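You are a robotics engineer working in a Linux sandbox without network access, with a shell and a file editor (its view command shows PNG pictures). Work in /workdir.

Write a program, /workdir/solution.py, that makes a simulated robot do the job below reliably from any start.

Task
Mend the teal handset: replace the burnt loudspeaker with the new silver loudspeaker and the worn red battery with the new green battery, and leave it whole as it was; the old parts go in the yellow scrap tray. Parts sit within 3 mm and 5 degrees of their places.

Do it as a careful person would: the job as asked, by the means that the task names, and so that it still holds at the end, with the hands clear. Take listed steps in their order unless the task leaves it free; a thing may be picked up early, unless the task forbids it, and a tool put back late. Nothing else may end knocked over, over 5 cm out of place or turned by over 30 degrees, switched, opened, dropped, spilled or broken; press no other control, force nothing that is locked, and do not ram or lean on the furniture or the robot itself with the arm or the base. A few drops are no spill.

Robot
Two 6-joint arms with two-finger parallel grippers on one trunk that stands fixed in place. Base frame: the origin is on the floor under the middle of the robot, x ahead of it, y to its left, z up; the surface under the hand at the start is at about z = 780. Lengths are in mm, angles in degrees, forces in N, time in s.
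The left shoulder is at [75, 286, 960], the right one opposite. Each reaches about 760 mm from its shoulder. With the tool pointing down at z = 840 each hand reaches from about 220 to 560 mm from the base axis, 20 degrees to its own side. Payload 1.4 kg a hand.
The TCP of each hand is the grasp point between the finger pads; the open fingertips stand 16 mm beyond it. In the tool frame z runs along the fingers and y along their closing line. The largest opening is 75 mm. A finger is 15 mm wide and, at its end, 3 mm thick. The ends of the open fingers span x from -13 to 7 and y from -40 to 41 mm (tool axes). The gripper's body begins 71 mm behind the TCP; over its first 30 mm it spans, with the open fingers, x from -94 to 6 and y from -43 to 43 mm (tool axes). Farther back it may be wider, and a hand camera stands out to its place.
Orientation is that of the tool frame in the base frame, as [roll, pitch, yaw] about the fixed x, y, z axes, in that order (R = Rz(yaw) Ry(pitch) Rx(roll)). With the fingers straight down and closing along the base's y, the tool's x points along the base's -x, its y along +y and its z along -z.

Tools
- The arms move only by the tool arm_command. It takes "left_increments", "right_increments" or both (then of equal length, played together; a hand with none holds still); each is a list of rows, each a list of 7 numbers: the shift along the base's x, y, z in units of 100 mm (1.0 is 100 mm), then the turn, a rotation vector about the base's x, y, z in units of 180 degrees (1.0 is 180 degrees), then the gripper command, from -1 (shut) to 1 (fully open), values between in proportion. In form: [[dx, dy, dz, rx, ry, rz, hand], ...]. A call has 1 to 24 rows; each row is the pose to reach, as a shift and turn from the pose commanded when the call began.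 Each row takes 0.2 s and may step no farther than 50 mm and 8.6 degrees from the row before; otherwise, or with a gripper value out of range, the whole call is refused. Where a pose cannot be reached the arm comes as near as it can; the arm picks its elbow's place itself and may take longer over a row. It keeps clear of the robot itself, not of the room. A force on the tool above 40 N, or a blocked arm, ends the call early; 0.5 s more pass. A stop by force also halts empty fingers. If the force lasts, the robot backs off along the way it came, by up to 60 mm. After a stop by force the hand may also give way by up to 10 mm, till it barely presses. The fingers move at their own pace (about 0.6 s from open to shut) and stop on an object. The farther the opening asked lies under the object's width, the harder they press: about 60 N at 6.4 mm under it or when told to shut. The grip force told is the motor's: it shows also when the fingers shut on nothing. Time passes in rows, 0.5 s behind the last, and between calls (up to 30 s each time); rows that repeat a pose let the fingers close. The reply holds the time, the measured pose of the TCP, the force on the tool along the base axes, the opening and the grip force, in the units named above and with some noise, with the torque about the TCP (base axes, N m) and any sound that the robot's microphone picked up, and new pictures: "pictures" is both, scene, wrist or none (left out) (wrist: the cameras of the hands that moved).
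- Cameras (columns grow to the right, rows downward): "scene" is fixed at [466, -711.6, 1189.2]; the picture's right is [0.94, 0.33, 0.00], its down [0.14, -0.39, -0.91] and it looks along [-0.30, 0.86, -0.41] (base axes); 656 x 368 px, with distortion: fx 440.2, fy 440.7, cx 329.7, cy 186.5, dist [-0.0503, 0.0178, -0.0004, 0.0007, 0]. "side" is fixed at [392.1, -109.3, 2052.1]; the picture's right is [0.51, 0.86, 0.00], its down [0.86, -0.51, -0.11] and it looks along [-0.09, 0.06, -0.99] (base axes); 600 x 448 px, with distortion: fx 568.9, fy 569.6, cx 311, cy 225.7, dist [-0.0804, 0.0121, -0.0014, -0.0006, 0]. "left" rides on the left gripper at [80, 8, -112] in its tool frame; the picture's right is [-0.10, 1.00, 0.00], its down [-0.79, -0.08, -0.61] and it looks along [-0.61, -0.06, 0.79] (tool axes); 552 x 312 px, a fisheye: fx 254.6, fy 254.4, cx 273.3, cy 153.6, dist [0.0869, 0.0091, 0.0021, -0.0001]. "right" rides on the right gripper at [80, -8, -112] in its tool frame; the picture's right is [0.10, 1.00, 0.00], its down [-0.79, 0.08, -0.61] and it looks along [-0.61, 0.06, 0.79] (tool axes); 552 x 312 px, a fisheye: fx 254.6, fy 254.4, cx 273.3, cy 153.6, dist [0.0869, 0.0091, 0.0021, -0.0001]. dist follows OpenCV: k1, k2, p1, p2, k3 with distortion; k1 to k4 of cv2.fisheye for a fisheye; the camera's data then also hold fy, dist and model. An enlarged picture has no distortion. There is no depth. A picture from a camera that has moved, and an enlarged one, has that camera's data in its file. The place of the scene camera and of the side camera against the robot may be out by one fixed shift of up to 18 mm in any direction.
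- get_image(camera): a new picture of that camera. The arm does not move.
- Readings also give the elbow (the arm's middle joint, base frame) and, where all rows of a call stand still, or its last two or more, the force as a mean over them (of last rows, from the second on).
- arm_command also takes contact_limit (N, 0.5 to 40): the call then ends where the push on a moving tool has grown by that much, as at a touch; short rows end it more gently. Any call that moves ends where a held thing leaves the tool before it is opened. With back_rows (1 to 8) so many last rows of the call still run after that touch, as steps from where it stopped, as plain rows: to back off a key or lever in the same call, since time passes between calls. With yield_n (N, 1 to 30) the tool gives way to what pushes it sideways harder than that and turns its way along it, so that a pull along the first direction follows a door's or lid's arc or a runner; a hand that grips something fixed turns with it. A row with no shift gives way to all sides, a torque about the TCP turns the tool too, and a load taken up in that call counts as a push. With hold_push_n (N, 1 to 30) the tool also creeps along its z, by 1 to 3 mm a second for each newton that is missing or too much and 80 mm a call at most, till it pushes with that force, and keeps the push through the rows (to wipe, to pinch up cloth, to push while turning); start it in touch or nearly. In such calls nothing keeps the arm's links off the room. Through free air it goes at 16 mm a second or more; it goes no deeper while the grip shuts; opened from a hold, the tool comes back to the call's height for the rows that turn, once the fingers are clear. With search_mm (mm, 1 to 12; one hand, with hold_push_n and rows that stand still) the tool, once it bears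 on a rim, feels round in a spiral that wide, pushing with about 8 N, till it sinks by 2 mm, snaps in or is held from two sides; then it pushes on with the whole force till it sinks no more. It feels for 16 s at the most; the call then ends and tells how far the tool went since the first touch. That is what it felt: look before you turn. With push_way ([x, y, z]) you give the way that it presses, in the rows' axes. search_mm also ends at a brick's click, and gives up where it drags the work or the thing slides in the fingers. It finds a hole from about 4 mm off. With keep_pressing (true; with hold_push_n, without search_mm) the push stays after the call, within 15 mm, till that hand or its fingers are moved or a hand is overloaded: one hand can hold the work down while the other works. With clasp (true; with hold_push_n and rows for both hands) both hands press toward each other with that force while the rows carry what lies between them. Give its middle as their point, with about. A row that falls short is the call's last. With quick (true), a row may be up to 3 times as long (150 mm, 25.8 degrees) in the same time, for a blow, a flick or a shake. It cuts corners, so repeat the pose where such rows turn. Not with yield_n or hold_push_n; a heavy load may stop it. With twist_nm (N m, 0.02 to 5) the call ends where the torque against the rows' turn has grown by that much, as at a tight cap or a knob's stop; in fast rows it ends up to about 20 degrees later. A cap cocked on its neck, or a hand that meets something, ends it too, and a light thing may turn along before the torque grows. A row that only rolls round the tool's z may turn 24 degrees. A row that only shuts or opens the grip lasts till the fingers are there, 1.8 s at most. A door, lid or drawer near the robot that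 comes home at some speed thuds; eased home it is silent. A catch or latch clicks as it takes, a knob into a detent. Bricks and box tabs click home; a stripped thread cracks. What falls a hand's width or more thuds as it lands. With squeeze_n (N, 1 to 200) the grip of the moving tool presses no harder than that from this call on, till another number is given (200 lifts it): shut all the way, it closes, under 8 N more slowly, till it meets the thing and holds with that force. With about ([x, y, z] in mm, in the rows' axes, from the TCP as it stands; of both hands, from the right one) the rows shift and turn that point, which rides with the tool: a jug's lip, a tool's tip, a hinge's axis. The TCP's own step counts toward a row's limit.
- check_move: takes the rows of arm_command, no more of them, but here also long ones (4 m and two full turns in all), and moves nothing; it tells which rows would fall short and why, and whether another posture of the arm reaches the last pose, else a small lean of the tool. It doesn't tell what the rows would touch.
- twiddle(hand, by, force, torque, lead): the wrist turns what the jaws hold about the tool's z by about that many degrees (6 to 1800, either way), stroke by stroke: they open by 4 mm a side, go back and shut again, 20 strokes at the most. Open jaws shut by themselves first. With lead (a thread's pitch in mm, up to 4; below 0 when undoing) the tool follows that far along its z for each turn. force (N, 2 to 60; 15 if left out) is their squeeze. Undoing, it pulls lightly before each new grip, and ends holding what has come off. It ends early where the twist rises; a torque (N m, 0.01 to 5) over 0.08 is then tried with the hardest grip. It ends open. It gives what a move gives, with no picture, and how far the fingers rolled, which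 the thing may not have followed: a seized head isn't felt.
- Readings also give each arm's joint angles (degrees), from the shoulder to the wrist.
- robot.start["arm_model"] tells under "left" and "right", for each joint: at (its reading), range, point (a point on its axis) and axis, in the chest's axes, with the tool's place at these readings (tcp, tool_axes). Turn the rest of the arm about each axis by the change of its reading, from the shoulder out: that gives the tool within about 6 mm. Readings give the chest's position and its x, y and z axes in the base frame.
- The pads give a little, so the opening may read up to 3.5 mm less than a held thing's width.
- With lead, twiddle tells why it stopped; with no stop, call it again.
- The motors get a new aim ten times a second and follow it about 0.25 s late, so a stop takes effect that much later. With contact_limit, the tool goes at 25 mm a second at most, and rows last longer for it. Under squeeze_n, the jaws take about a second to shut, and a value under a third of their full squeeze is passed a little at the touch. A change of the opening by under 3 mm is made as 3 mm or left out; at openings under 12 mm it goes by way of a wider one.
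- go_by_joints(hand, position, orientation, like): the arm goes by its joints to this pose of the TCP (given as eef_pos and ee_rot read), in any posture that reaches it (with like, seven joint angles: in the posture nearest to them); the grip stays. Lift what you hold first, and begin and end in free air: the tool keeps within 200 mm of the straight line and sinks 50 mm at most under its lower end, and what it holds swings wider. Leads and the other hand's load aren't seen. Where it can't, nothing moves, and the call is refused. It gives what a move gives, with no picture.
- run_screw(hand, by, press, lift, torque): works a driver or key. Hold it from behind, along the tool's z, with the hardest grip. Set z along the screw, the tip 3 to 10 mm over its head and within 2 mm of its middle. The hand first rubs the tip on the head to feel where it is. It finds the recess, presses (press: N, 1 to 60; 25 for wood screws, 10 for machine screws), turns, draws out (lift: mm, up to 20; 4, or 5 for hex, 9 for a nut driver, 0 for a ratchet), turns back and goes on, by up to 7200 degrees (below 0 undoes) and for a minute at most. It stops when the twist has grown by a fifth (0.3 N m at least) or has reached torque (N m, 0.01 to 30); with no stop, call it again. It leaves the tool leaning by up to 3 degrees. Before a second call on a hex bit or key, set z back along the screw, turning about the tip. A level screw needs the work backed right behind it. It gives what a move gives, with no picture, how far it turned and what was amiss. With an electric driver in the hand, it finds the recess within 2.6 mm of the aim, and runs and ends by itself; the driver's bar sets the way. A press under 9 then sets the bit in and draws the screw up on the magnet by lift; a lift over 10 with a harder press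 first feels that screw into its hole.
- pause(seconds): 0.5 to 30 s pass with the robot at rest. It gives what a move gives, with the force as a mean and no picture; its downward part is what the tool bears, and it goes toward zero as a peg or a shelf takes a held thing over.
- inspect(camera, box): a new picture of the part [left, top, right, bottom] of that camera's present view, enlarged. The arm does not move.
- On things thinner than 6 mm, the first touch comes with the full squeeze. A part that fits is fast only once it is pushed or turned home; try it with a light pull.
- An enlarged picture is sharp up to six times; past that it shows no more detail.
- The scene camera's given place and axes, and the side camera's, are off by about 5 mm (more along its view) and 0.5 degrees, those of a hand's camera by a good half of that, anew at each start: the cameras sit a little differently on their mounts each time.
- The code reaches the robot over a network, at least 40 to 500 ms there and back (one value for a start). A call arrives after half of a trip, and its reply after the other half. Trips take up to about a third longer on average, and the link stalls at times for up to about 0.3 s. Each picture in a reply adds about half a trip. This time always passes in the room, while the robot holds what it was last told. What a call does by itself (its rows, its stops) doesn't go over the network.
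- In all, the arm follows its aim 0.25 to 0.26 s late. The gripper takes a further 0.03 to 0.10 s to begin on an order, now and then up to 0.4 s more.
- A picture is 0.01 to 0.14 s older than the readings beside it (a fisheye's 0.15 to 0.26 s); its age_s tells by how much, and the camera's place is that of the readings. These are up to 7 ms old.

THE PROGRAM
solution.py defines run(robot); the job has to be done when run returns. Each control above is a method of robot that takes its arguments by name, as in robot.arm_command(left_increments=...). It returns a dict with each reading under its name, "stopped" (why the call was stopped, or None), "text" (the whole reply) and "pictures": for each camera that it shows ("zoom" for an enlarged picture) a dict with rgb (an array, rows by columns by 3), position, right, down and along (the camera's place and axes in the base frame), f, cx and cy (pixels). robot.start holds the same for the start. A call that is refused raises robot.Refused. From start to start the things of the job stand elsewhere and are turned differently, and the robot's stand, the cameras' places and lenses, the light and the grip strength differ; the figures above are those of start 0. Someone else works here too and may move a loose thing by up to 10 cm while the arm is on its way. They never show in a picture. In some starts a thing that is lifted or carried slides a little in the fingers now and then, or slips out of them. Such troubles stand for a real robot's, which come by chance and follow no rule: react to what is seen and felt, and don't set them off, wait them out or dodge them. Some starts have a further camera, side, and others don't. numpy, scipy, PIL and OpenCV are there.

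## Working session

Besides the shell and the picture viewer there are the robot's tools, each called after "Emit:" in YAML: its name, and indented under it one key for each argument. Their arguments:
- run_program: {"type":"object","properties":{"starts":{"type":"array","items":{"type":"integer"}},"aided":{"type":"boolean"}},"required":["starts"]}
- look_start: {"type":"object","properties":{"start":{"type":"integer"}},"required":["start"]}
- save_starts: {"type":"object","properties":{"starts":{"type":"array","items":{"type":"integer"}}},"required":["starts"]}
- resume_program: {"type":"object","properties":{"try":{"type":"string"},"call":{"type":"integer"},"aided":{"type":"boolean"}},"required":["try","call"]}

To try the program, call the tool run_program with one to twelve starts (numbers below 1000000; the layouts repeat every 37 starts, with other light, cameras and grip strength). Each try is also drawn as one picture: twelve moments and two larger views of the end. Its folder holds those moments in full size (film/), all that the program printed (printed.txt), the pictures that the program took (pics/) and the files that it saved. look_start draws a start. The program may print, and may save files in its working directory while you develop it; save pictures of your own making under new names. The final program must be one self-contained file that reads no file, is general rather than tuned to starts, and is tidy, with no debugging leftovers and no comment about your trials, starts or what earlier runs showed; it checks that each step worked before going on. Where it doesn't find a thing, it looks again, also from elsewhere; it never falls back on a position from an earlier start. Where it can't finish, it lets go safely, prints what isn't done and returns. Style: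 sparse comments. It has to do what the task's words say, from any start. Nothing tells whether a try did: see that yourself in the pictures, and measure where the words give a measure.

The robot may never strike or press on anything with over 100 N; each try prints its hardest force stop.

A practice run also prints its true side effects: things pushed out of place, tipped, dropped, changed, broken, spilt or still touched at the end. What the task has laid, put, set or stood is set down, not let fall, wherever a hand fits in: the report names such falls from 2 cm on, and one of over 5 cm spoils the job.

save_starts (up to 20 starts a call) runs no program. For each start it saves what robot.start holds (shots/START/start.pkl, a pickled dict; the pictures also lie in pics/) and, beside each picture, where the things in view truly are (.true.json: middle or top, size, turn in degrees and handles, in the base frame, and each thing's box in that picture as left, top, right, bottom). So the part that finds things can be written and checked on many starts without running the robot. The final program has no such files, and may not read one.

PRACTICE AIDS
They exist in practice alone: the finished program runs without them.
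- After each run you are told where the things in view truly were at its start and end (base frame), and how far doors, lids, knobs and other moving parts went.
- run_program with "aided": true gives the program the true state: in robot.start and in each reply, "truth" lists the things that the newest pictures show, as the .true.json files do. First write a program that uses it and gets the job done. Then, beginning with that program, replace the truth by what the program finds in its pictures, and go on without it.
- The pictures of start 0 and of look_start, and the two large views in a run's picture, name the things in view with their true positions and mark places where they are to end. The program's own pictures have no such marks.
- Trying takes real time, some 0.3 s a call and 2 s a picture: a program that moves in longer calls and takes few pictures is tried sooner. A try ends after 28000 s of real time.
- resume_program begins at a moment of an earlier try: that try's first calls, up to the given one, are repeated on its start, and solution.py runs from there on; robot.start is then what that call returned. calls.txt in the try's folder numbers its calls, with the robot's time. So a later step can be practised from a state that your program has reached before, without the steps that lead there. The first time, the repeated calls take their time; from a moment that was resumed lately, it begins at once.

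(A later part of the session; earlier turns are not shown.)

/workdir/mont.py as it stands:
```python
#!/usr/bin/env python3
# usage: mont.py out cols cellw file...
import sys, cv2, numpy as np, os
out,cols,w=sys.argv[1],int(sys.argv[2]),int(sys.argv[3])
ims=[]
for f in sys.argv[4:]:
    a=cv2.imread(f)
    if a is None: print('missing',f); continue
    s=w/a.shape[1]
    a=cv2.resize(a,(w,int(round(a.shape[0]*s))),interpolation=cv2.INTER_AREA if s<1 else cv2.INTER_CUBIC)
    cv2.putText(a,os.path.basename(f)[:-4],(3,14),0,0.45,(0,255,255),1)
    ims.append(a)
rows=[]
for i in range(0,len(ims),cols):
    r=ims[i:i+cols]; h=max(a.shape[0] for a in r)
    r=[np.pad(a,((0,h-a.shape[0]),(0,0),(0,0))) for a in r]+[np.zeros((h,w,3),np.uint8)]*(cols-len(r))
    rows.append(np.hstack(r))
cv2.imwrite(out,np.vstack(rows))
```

Emit:
run_program:
  starts: [98,99,100,101,103,104,105,106,107,108,109,213]

```text
start 98: the program ran to its end; ended at 703 s after 654 calls; force stops 4, the hardest at 43 N; side effects: none; picture: runs/080_start98/film.png
truly, at the start (base frame, mm): silver loudspeaker middle [372.0, -113.0, 797.0], turned -98.0 degrees; green battery middle [363.0, -171.0, 797.0], turned -98.0 degrees; teal handset middle [410.0, 50.0, 797.0], turned -90.0 degrees; inner frame middle [410.0, 50.0, 805.0], turned -90.0 degrees; teal cover middle [410.0, 50.0, 809.0], turned -90.0 degrees; yellow scrap tray top [405.0, 240.0, 784.0], turned -90.0 degrees; spares block middle [360.0, -148.0, 787.0], turned -98.0 degrees; yellow scrap tray middle [405.0, 240.0, 790.0], turned -90.0 degrees; steel phone holder middle [410.0, 50.0, 789.0], turned -90.0 degrees; soldering iron middle [565.0, 176.0, 811.0], turned 0.0 degrees; speaker board middle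 [525.0, 50.0, 781.0], turned -90.0 degrees; iron rest middle [565.0, 185.0, 800.0], turned -90.0 degrees
truly, at the end (base frame, mm): green battery middle [410.0, 39.0, 806.0], turned -90.0 degrees; teal handset middle [410.0, 49.0, 797.0], turned -90.0 degrees; inner frame middle [410.0, 49.0, 805.0], turned -90.0 degrees; teal cover middle [410.0, 49.0, 809.0], turned -90.0 degrees; burnt loudspeaker middle [404.0, 276.0, 787.0], turned -90.0 degrees; worn red battery middle [404.0, 220.0, 787.0], turned -90.0 degrees; yellow scrap tray top [405.0, 240.0, 784.0], turned -90.0 degrees; yellow scrap tray middle [405.0, 240.0, 790.0], turned -90.0 degrees; iron cord middle [552.0, 448.0, 786.0]; spares block middle [360.0, -148.0, 787.0], turned -98.0 degrees
Trouble: the inner frame is not home.
Trouble: the cover is not where it was.
Trouble: the cover has been moved.
The handset is mended and the old parts are in the scrap tray.

start 99: the program ran to its end; ended at 602 s after 494 calls; force stops 0; side effects: none; picture: runs/080_start99/film.png
truly, at the start (base frame, mm): silver loudspeaker middle [272.0, -107.0, 797.0], turned -65.0 degrees; green battery middle [296.0, -160.0, 797.0], turned -65.0 degrees; teal handset middle [360.0, 50.0, 797.0], turned -90.0 degrees; inner frame middle [360.0, 50.0, 805.0], turned -90.0 degrees; teal cover middle [360.0, 50.0, 809.0], turned -90.0 degrees; yellow scrap tray top [355.0, 240.0, 784.0], turned -90.0 degrees; spares block middle [282.0, -142.0, 787.0], turned -65.0 degrees; yellow scrap tray middle [355.0, 240.0, 790.0], turned -90.0 degrees; steel phone holder middle [360.0, 50.0, 789.0], turned -90.0 degrees; soldering iron middle [515.0, 176.0, 811.0], turned 0.0 degrees; iron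 rest middle [515.0, 185.0, 800.0], turned -90.0 degrees; speaker board middle [475.0, 50.0, 781.0], turned -90.0 degrees; brass wool middle [625.0, 150.0, 794.0]; brass wool pot middle [625.0, 150.0, 795.0], turned -90.0 degrees; iron cord middle [502.0, 448.0, 786.0]; screw dish middle [645.0, 250.0, 787.0], turned -90.0 degrees
truly, at the end (base frame, mm): silver loudspeaker middle [359.0, 90.0, 800.0], turned -90.0 degrees; green battery middle [359.0, 39.0, 806.0], turned -90.0 degrees; teal handset middle [360.0, 48.0, 797.0], turned -90.0 degrees; inner frame middle [360.0, 48.0, 805.0], turned -90.0 degrees; teal cover middle [360.0, 48.0, 809.0], turned -90.0 degrees; burnt loudspeaker middle [355.0, 278.0, 787.0], turned -91.0 degrees; worn red battery middle [356.0, 225.0, 787.0], turned -90.0 degrees; yellow scrap tray top [355.0, 240.0, 784.0], turned -90.0 degrees; iron cord middle [502.0, 448.0, 786.0]; yellow scrap tray middle [355.0, 240.0, 790.0], turned -90.0 degrees; SIM adapter middle [582.0, 473.0, 781.0], turned 4.0 degrees; station heat knob middle [599.0, 464.0, 807.0], turned to -120.0 degrees (shut -120.0, open 120.0); spares block middle [282.0, -142.0, 787.0], turned -65.0 degrees; plastic card middle [616.0, 506.0, 780.0], turned -178.0 degrees; soldering iron middle [515.0, 176.0, 811.0], turned 0.0 degrees; soldering station middle [638.0, 444.0, 805.0], turned -148.0 degrees
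truly, parts that move: station heat knob turns from -120 (shut) to 120 (open) degrees: -120 at the start, -120 to -120 on the way, -120 at the end
The handset is mended and the old parts are in the scrap tray.

start 100: the program ran to its end; ended at 636 s after 586 calls; force stops 0; side effects: none; picture: runs/080_start100/film.png
truly, at the start (base frame, mm): silver loudspeaker middle [492.0, -214.0, 797.0], turned -111.0 degrees; green battery middle [471.0, -268.0, 797.0], turned -111.0 degrees; teal handset middle [460.0, -50.0, 797.0], turned -90.0 degrees; inner frame middle [460.0, -50.0, 805.0], turned -90.0 degrees; teal cover middle [460.0, -50.0, 809.0], turned -90.0 degrees; yellow scrap tray top [455.0, 140.0, 784.0], turned -90.0 degrees; yellow scrap tray middle [455.0, 140.0, 790.0], turned -90.0 degrees; steel phone holder middle [460.0, -50.0, 789.0], turned -90.0 degrees; speaker board middle [575.0, -50.0, 781.0], turned -90.0 degrees; soldering iron middle [615.0, 76.0, 811.0], turned 0.0 degrees; spares block middle [473.0, -246.0, 787.0], turned -111.0 degrees; iron rest middle [615.0, 85.0, 800.0], turned -90.0 degrees
truly, at the end (base frame, mm): silver loudspeaker middle [459.0, -7.0, 800.0], turned -90.0 degrees; green battery middle [459.0, -58.0, 806.0], turned -90.0 degrees; teal handset middle [459.0, -49.0, 797.0], turned -90.0 degrees; inner frame middle [459.0, -49.0, 805.0], turned -90.0 degrees; teal cover middle [459.0, -49.0, 809.0], turned -90.0 degrees; burnt loudspeaker middle [455.0, 180.0, 787.0], turned -90.0 degrees; worn red battery middle [454.0, 125.0, 787.0], turned -90.0 degrees; yellow scrap tray top [455.0, 140.0, 784.0], turned -90.0 degrees; spares block middle [473.0, -246.0, 787.0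], turned -111.0 degrees; iron cord middle [602.0, 348.0, 786.0]; yellow scrap tray middle [455.0, 140.0, 790.0], turned -90.0 degrees
truly, parts that move: top drawer slides from 0 (shut) to 273 (open) mm: 0 at the start, 0 to 0 on the way, 0 at the end
Trouble: the inner frame slipped out of the fingers.
The handset is mended and the old parts are in the scrap tray.

start 101: the program ran to its end; ended at 670 s after 591 calls; force stops 0; side effects: none; picture: runs/080_start101/film.png
truly, at the start (base frame, mm): silver loudspeaker middle [421.0, -270.0, 797.0], turned -88.0 degrees; green battery middle [423.0, -328.0, 797.0], turned -88.0 degrees; teal handset middle [510.0, -100.0, 797.0], turned -90.0 degrees; inner frame middle [510.0, -100.0, 805.0], turned -90.0 degrees; teal cover middle [510.0, -100.0, 809.0], turned -90.0 degrees; yellow scrap tray top [505.0, 90.0, 784.0], turned -90.0 degrees; yellow scrap tray middle [505.0, 90.0, 790.0], turned -90.0 degrees; spares block middle [416.0, -307.0, 787.0], turned -88.0 degrees; steel phone holder middle [510.0, -100.0, 789.0], turned -90.0 degrees; soldering iron middle [665.0, 26.0, 811.0], turned 0.0 degrees
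truly, at the end (base frame, mm): silver loudspeaker middle [510.0, -58.0, 800.0], turned -90.0 degrees; green battery middle [510.0, -109.0, 806.0], turned -90.0 degrees; teal handset middle [510.0, -100.0, 797.0], turned -90.0 degrees; inner frame middle [510.0, -100.0, 805.0], turned -90.0 degrees; teal cover middle [510.0, -100.0, 809.0], turned -90.0 degrees; burnt loudspeaker middle [508.0, 123.0, 787.0], turned -92.0 degrees; worn red battery middle [508.0, 75.0, 787.0], turned -90.0 degrees; yellow scrap tray top [505.0, 90.0, 784.0], turned -90.0 degrees; spares block middle [416.0, -307.0, 787.0], turned -88.0 degrees
The handset is mended and the old parts are in the scrap tray.

start 103: the program ran to its end; ended at 1243 s after 1015 calls; force stops 0; side effects: none; picture: runs/080_start103/film.png
truly, at the start (base frame, mm): silver loudspeaker middle [580.0, -281.0, 797.0], turned -109.0 degrees; green battery middle [561.0, -336.0, 797.0], turned -109.0 degrees; teal handset middle [510.0, -100.0, 797.0], turned -90.0 degrees; inner frame middle [510.0, -100.0, 805.0], turned -90.0 degrees; teal cover middle [510.0, -100.0, 809.0], turned -90.0 degrees; yellow scrap tray top [505.0, 90.0, 784.0], turned -90.0 degrees; yellow scrap tray middle [505.0, 90.0, 790.0], turned -90.0 degrees; steel phone holder middle [510.0, -100.0, 789.0], turned -90.0 degrees; spares block middle [563.0, -313.0, 787.0], turned -109.0 degrees; speaker board middle [625.0, -100.0, 781.0], turned -90.0 degrees; soldering iron middle [665.0, 26.0, 811.0], turned 0.0 degrees; iron rest middle [665.0, 35.0, 800.0], turned -90.0 degrees
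truly, at the end (base frame, mm): silver loudspeaker middle [508.0, -55.0, 800.0], turned -90.0 degrees; green battery middle [508.0, -107.0, 806.0], turned -89.0 degrees; teal handset middle [508.0, -97.0, 797.0], turned -89.0 degrees; inner frame middle [508.0, -97.0, 805.0], turned -89.0 degrees; teal cover middle [508.0, -97.0, 809.0], turned -89.0 degrees; burnt loudspeaker middle [508.0, 129.0, 787.0], turned -94.0 degrees; worn red battery middle [510.0, 82.0, 787.0], turned -90.0 degrees; yellow scrap tray top [505.0, 90.0, 784.0], turned -90.0 degrees; spares block middle [563.0, -313.0, 787.0], turned -109.0 degrees
truly, parts that move: station heat knob turns from -120 (shut) to 120 (open) degrees: -120 at the start, -120 to -120 on the way, -120 at the end; top drawer slides from 0 (shut) to 273 (open) mm: 0 at the start, 0 to 0 on the way, 0 at the end
Trouble: the holder was not made out.
Trouble: the holder was not made out.
Trouble: the holder was not made out.
Trouble: the holder was not made out.
Trouble: the holder was not made out.
Trouble: the holder was not made out.
Trouble: the holder was not made out.
Trouble: the holder was not made out.
Trouble: the holder was not made out.
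Trouble: the green battery does not lie in its seat.
The handset is mended and the old parts are in the scrap tray.

start 104: the program ran to its end; ended at 576 s after 505 calls; force stops 0; side effects: none; picture: runs/080_start104/film.png
truly, at the start (base frame, mm): silver loudspeaker middle [379.0, -69.0, 797.0], turned -115.0 degrees; green battery middle [354.0, -121.0, 797.0], turned -115.0 degrees; teal handset middle [410.0, 100.0, 797.0], turned -90.0 degrees; inner frame middle [410.0, 100.0, 805.0], turned -90.0 degrees; teal cover middle [410.0, 100.0, 809.0], turned -90.0 degrees; yellow scrap tray top [405.0, 290.0, 784.0], turned -90.0 degrees; yellow scrap tray middle [405.0, 290.0, 790.0], turned -90.0 degrees; steel phone holder middle [410.0, 100.0, 789.0], turned -90.0 degrees; soldering iron middle [565.0, 226.0, 811.0], turned 0.0 degrees; iron rest middle [565.0, 235.0, 800.0], turned -90.0 degrees; speaker board middle [525.0, 100.0, 781.0], turned -90.0 degrees; spares block middle [358.0, -99.0, 787.0], turned -115.0 degrees; iron cord middle [552.0, 498.0, 786.0]; brass wool middle [675.0, 200.0, 794.0]; brass wool pot middle [675.0, 200.0, 795.0], turned -90.0 degrees; screw dish middle [695.0, 300.0, 787.0], turned -90.0 degrees
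truly, at the end (base frame, mm): silver loudspeaker middle [410.0, 141.0, 800.0], turned -90.0 degrees; green battery middle [410.0, 90.0, 806.0], turned -90.0 degrees; teal handset middle [410.0, 99.0, 797.0], turned -90.0 degrees; inner frame middle [410.0, 99.0, 805.0], turned -90.0 degrees; teal cover middle [410.0, 99.0, 809.0], turned -90.0 degrees; burnt loudspeaker middle [406.0, 328.0, 787.0], turned -90.0 degrees; worn red battery middle [406.0, 276.0, 787.0], turned -90.0 degrees; yellow scrap tray top [405.0, 290.0, 784.0], turned -90.0 degrees; yellow scrap tray middle [405.0, 290.0, 790.0], turned -90.0 degrees; iron cord middle [552.0, 498.0, 786.0]; soldering iron middle [565.0, 226.0, 811.0], turned 0.0 degrees; SIM adapter middle [632.0, 523.0, 781.0], turned 4.0 degrees; iron rest middle [565.0, 235.0, 800.0], turned -90.0 degrees; steel phone holder middle [410.0, 99.0, 789.0], turned -90.0 degrees; spares block middle [358.0, -99.0, 787.0], turned -115.0 degrees
The handset is mended and the old parts are in the scrap tray.

start 105: the program ran to its end; ended at 701 s after 608 calls; force stops 0; side effects: none; picture: runs/080_start105/film.png
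truly, at the start (base frame, mm): silver loudspeaker middle [368.0, -225.0, 797.0], turned -70.0 degrees; green battery middle [388.0, -279.0, 797.0], turned -70.0 degrees; teal handset middle [460.0, -50.0, 797.0], turned -90.0 degrees; inner frame middle [460.0, -50.0, 805.0], turned -90.0 degrees; teal cover middle [460.0, -50.0, 809.0], turned -90.0 degrees; yellow scrap tray top [455.0, 140.0, 784.0], turned -90.0 degrees; spares block middle [375.0, -260.0, 787.0], turned -70.0 degrees; yellow scrap tray middle [455.0, 140.0, 790.0], turned -90.0 degrees; steel phone holder middle [460.0, -50.0, 789.0], turned -90.0 degrees; speaker board middle [575.0, -50.0, 781.0], turned -90.0 degrees; soldering iron middle [615.0, 76.0, 811.0], turned 0.0 degrees; iron rest middle [615.0, 85.0, 800.0], turned -90.0 degrees
truly, at the end (base frame, mm): silver loudspeaker middle [458.0, -7.0, 800.0], turned -90.0 degrees; green battery middle [458.0, -57.0, 806.0], turned -90.0 degrees; teal handset middle [458.0, -48.0, 797.0], turned -90.0 degrees; inner frame middle [458.0, -48.0, 805.0], turned -90.0 degrees; teal cover middle [458.0, -48.0, 809.0], turned -90.0 degrees; burnt loudspeaker middle [455.0, 179.0, 787.0], turned -90.0 degrees; worn red battery middle [455.0, 125.0, 787.0], turned -90.0 degrees; yellow scrap tray top [455.0, 140.0, 784.0], turned -90.0 degrees; spares block middle [375.0, -261.0, 787.0], turned -70.0 degrees; iron cord middle [602.0, 348.0, 786.0]; yellow scrap tray middle [455.0, 140.0, 790.0], turned -90.0 degrees
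The handset is mended and the old parts are in the scrap tray.

start 106: the program ran to its end; ended at 539 s after 547 calls; force stops 0; side effects: none; picture: runs/080_start106/film.png
truly, at the start (base frame, mm): silver loudspeaker middle [474.0, -175.0, 797.0], turned -125.0 degrees; green battery middle [440.0, -222.0, 797.0], turned -125.0 degrees; teal handset middle [460.0, 0.0, 797.0], turned -90.0 degrees; inner frame middle [460.0, 0.0, 805.0], turned -90.0 degrees; teal cover middle [460.0, 0.0, 809.0], turned -90.0 degrees; yellow scrap tray top [455.0, 190.0, 784.0], turned -90.0 degrees; spares block middle [448.0, -201.0, 787.0], turned -125.0 degrees; yellow scrap tray middle [455.0, 190.0, 790.0], turned -90.0 degrees; steel phone holder middle [460.0, 0.0, 789.0], turned -90.0 degrees; soldering iron middle [615.0, 126.0, 811.0], turned 0.0 degrees; speaker board middle [575.0, 0.0, 781.0], turned -90.0 degrees; iron rest middle [615.0, 135.0, 800.0], turned -90.0 degrees; iron cord middle [602.0, 398.0, 786.0]
truly, at the end (base frame, mm): silver loudspeaker middle [459.0, 42.0, 800.0], turned -89.0 degrees; green battery middle [459.0, -9.0, 806.0], turned -90.0 degrees; teal handset middle [460.0, 0.0, 797.0], turned -90.0 degrees; inner frame middle [460.0, 0.0, 805.0], turned -90.0 degrees; teal cover middle [460.0, 0.0, 809.0], turned -90.0 degrees; burnt loudspeaker middle [455.0, 228.0, 787.0], turned -90.0 degrees; worn red battery middle [454.0, 176.0, 787.0], turned -90.0 degrees; yellow scrap tray top [455.0, 190.0, 784.0], turned -90.0 degrees; spares block middle [448.0, -201.0, 787.0], turned -125.0 degrees; iron cord middle [602.0, 398.0, 786.0]; yellow scrap tray middle [455.0, 190.0, 790.0], turned -90.0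 degrees
truly, parts that move: station heat knob turns from -120 (shut) to 120 (open) degrees: -120 at the start, -120 to -120 on the way, -120 at the end; top drawer slides from 0 (shut) to 273 (open) mm: 0 at the start, 0 to 0 on the way, 0 at the end
The handset is mended and the old parts are in the scrap tray.

start 107: the program ran to its end; ended at 559 s after 575 calls; force stops 0; side effects: none; picture: runs/080_start107/film.png
truly, at the start (base frame, mm): silver loudspeaker middle [476.0, -71.0, 797.0], turned -112.0 degrees; green battery middle [454.0, -125.0, 797.0], turned -112.0 degrees; teal handset middle [410.0, 100.0, 797.0], turned -90.0 degrees; inner frame middle [410.0, 100.0, 805.0], turned -90.0 degrees; teal cover middle [410.0, 100.0, 809.0], turned -90.0 degrees; yellow scrap tray top [405.0, 290.0, 784.0], turned -90.0 degrees; yellow scrap tray middle [405.0, 290.0, 790.0], turned -90.0 degrees; steel phone holder middle [410.0, 100.0, 789.0], turned -90.0 degrees; soldering iron middle [565.0, 226.0, 811.0], turned 0.0 degrees; speaker board middle [525.0, 100.0, 781.0], turned -90.0 degrees; iron rest middle [565.0, 235.0, 800.0], turned -90.0 degrees; spares block middle [457.0, -102.0, 787.0], turned -112.0 degrees
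truly, at the end (base frame, mm): silver loudspeaker middle [409.0, 142.0, 800.0], turned -90.0 degrees; green battery middle [410.0, 91.0, 806.0], turned -90.0 degrees; teal handset middle [410.0, 100.0, 797.0], turned -90.0 degrees; inner frame middle [410.0, 100.0, 805.0], turned -90.0 degrees; teal cover middle [410.0, 100.0, 809.0], turned -90.0 degrees; burnt loudspeaker middle [406.0, 325.0, 787.0], turned -92.0 degrees; worn red battery middle [404.0, 264.0, 787.0], turned -90.0 degrees; yellow scrap tray top [405.0, 290.0, 784.0], turned -90.0 degrees; yellow scrap tray middle [405.0, 290.0, 790.0], turned -90.0 degrees; iron cord middle [552.0, 498.0, 786.0]; soldering iron middle [565.0, 226.0, 811.0], turned 0.0 degrees; SIM adapter middle [632.0, 523.0, 781.0], turned 4.0 degrees; iron rest middle [565.0, 235.0, 800.0], turned -90.0 degrees; steel phone holder middle [410.0, 100.0, 789.0], turned -90.0 degrees; plastic card middle [666.0, 556.0, 780.0], turned -178.0 degrees; spares block middle [457.0, -102.0, 787.0], turned -112.0 degrees
Trouble: the holder was not made out.
The handset is mended and the old parts are in the scrap tray.

start 108: the program ran to its end; ended at 690 s after 567 calls; force stops 0; side effects: none; picture: runs/080_start108/film.png
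truly, at the start (base frame, mm): silver loudspeaker middle [506.0, -89.0, 797.0], turned -91.0 degrees; green battery middle [504.0, -147.0, 797.0], turned -91.0 degrees; teal handset middle [460.0, 100.0, 797.0], turned -90.0 degrees; inner frame middle [460.0, 100.0, 805.0], turned -90.0 degrees; teal cover middle [460.0, 100.0, 809.0], turned -90.0 degrees; yellow scrap tray top [455.0, 290.0, 784.0], turned -90.0 degrees; steel phone holder middle [460.0, 100.0, 789.0], turned -90.0 degrees; yellow scrap tray middle [455.0, 290.0, 790.0], turned -90.0 degrees; speaker board middle [575.0, 100.0, 781.0], turned -90.0 degrees; soldering iron middle [615.0, 226.0, 811.0], turned 0.0 degrees; iron rest middle [615.0, 235.0, 800.0], turned -90.0 degrees; spares block middle [499.0, -125.0, 787.0], turned -91.0 degrees
truly, at the end (base frame, mm): silver loudspeaker middle [460.0, 141.0, 800.0], turned -90.0 degrees; green battery middle [460.0, 90.0, 806.0], turned -90.0 degrees; teal handset middle [460.0, 99.0, 797.0], turned -90.0 degrees; inner frame middle [460.0, 99.0, 805.0], turned -90.0 degrees; teal cover middle [460.0, 99.0, 809.0], turned -90.0 degrees; burnt loudspeaker middle [455.0, 328.0, 787.0], turned -91.0 degrees; worn red battery middle [456.0, 275.0, 787.0], turned -91.0 degrees; yellow scrap tray top [455.0, 290.0, 784.0], turned -90.0 degrees; yellow scrap tray middle [455.0, 290.0, 790.0], turned -90.0 degrees; iron cord middle [602.0, 498.0, 786.0]; soldering iron middle [615.0, 226.0, 811.0], turned 0.0 degrees
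truly, parts that move: station heat knob turns from -120 (shut) to 120 (open) degrees: -120 at the start, -120 to -120 on the way, -120 at the end; top drawer slides from 0 (shut) to 273 (open) mm: 0 at the start, 0 to 0 on the way, 0 at the end
The handset is mended and the old parts are in the scrap tray.

start 109: the program ran to its end; ended at 552 s after 530 calls; force stops 0; side effects: none; picture: runs/080_start109/film.png
truly, at the start (base frame, mm): silver loudspeaker middle [465.0, -177.0, 797.0], turned -104.0 degrees; green battery middle [451.0, -233.0, 797.0], turned -104.0 degrees; teal handset middle [410.0, 0.0, 797.0], turned -90.0 degrees; inner frame middle [410.0, 0.0, 805.0], turned -90.0 degrees; teal cover middle [410.0, 0.0, 809.0], turned -90.0 degrees; yellow scrap tray top [405.0, 190.0, 784.0], turned -90.0 degrees; steel phone holder middle [410.0, 0.0, 789.0], turned -90.0 degrees; yellow scrap tray middle [405.0, 190.0, 790.0], turned -90.0 degrees; speaker board middle [525.0, 0.0, 781.0], turned -90.0 degrees; soldering iron middle [565.0, 126.0, 811.0], turned 0.0 degrees; iron rest middle [565.0, 135.0, 800.0], turned -90.0 degrees; spares block middle [450.0, -210.0, 787.0], turned -104.0 degrees
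truly, at the end (base frame, mm): silver loudspeaker middle [409.0, 40.0, 800.0], turned -91.0 degrees; green battery middle [410.0, -10.0, 806.0], turned -90.0 degrees; teal handset middle [409.0, -1.0, 797.0], turned -90.0 degrees; inner frame middle [409.0, -1.0, 805.0], turned -90.0 degrees; teal cover middle [409.0, -1.0, 809.0], turned -90.0 degrees; burnt loudspeaker middle [407.0, 227.0, 787.0], turned -90.0 degrees; worn red battery middle [406.0, 175.0, 787.0], turned -90.0 degrees; yellow scrap tray top [405.0, 190.0, 784.0], turned -90.0 degrees; iron cord middle [552.0, 398.0, 786.0]; yellow scrap tray middle [405.0, 190.0, 790.0], turned -90.0 degrees; spares block middle [450.0, -210.0, 787.0], turned -104.0 degrees; SIM adapter middle [632.0, 423.0, 781.0], turned 4.0 degrees; station heat knob middle [649.0, 414.0, 807.0], turned to -120.0 degrees (shut -120.0, open 120.0)
truly, parts that move: station heat knob turns from -120 (shut) to 120 (open) degrees: -120 at the start, -120 to -120 on the way, -120 at the end
The handset is mended and the old parts are in the scrap tray.

start 213: the program ran to its end; ended at 647 s after 605 calls; force stops 0; side effects: none; picture: runs/080_start213/film.png
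truly, at the start (base frame, mm): silver loudspeaker middle [558.0, -59.0, 797.0], turned -76.0 degrees; green battery middle [572.0, -115.0, 797.0], turned -76.0 degrees; teal handset middle [510.0, 100.0, 797.0], turned -90.0 degrees; inner frame middle [510.0, 100.0, 805.0], turned -90.0 degrees; teal cover middle [510.0, 100.0, 809.0], turned -90.0 degrees; yellow scrap tray top [505.0, 290.0, 784.0], turned -90.0 degrees; steel phone holder middle [510.0, 100.0, 789.0], turned -90.0 degrees; yellow scrap tray middle [505.0, 290.0, 790.0], turned -90.0 degrees; spares block middle [561.0, -95.0, 787.0], turned -76.0 degrees; speaker board middle [625.0, 100.0, 781.0], turned -90.0 degrees; soldering iron middle [665.0, 226.0, 811.0], turned 0.0 degrees; iron rest middle [665.0, 235.0, 800.0], turned -90.0 degrees
truly, at the end (base frame, mm): silver loudspeaker middle [509.0, 141.0, 800.0], turned -90.0 degrees; green battery middle [509.0, 90.0, 806.0], turned -90.0 degrees; teal handset middle [509.0, 99.0, 797.0], turned -90.0 degrees; inner frame middle [509.0, 99.0, 805.0], turned -90.0 degrees; teal cover middle [509.0, 99.0, 809.0], turned -90.0 degrees; burnt loudspeaker middle [504.0, 326.0, 787.0], turned -90.0 degrees; worn red battery middle [505.0, 278.0, 787.0], turned -90.0 degrees; yellow scrap tray top [505.0, 290.0, 784.0], turned -90.0 degrees; yellow scrap tray middle [505.0, 290.0, 790.0], turned -90.0 degrees; iron cord middle [652.0, 498.0, 786.0]
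truly, parts that move: station heat knob turns from -120 (shut) to 120 (open) degrees: -120 at the start, -120 to -120 on the way, -120 at the end; top drawer slides from 0 (shut) to 273 (open) mm: 0 at the start, 0 to 0 on the way, 0 at the end
The handset is mended and the old parts are in the scrap tray.
```

```bash
cd /workdir; ls runs/080_start98/pics/*_zoom.png | wc -l; python3 mont.py /tmp/m4.jpg 10 150 $(ls runs/080_start98/pics/*_zoom.png | sed -n 62,111p)
```

```text
163
```

View /tmp/m4.jpg

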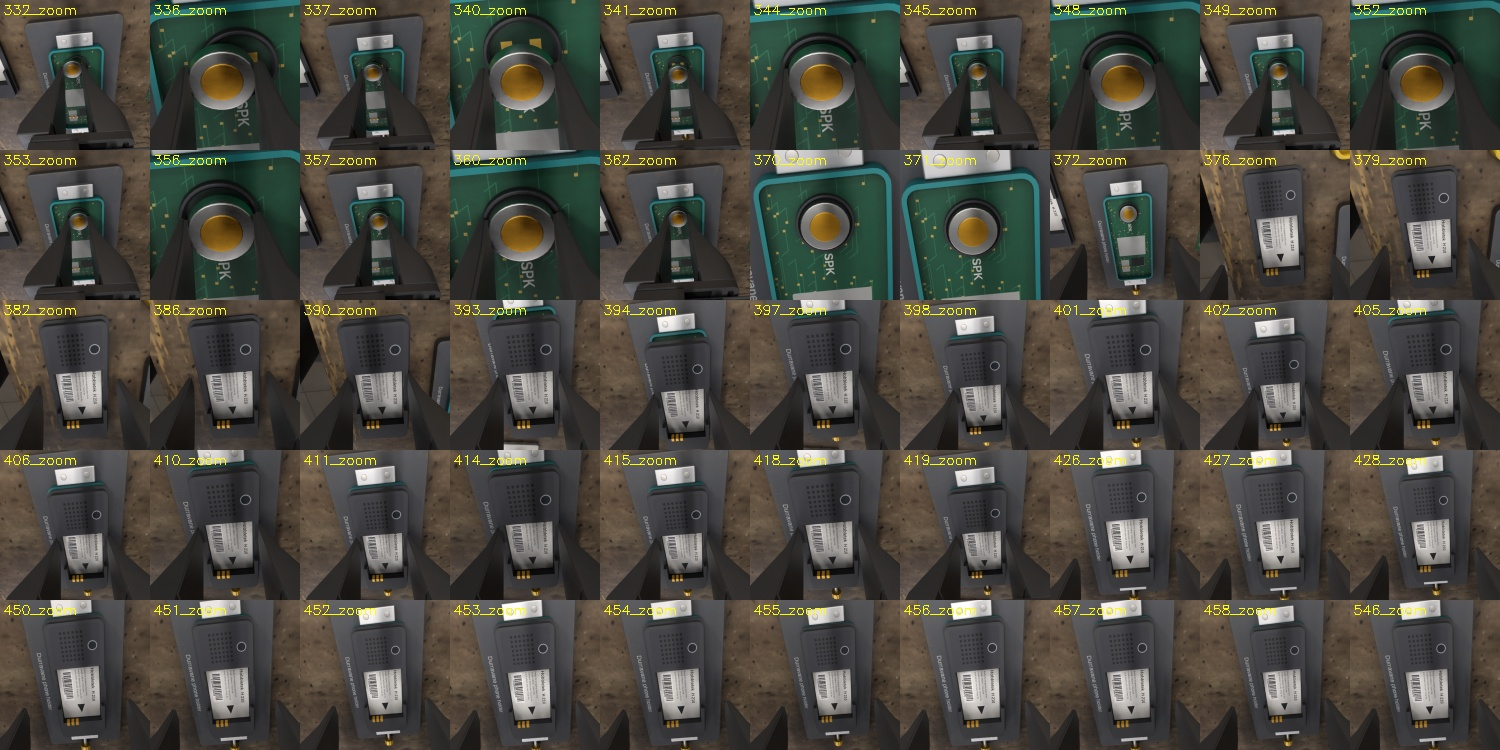

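```bash
cd /workdir && md5sum solution.py && cat src/*.py | md5sum && wc -l src/*.py && ls runs | tail -30
```

```text
9d9fa43f407f8ffee469a82c39edc298  solution.py
9d9fa43f407f8ffee469a82c39edc298  -
  300 src/a_core.py
  111 src/b_models.py
  292 src/c_hand.py
  631 src/d_job.py
 1334 total
070_start69
071_start66
072_start67
073_start34
073_start66
073_start67
073_start69
074_start66
075_start67
076_start66
077_start66
078_start66
079_start29
079_start30
079_start35
079_start61
079_start66
079_start67
080_start100
080_start101
080_start103
080_start104
080_start105
080_start106
080_start107
080_start108
080_start109
080_start213
080_start98
080_start99
```

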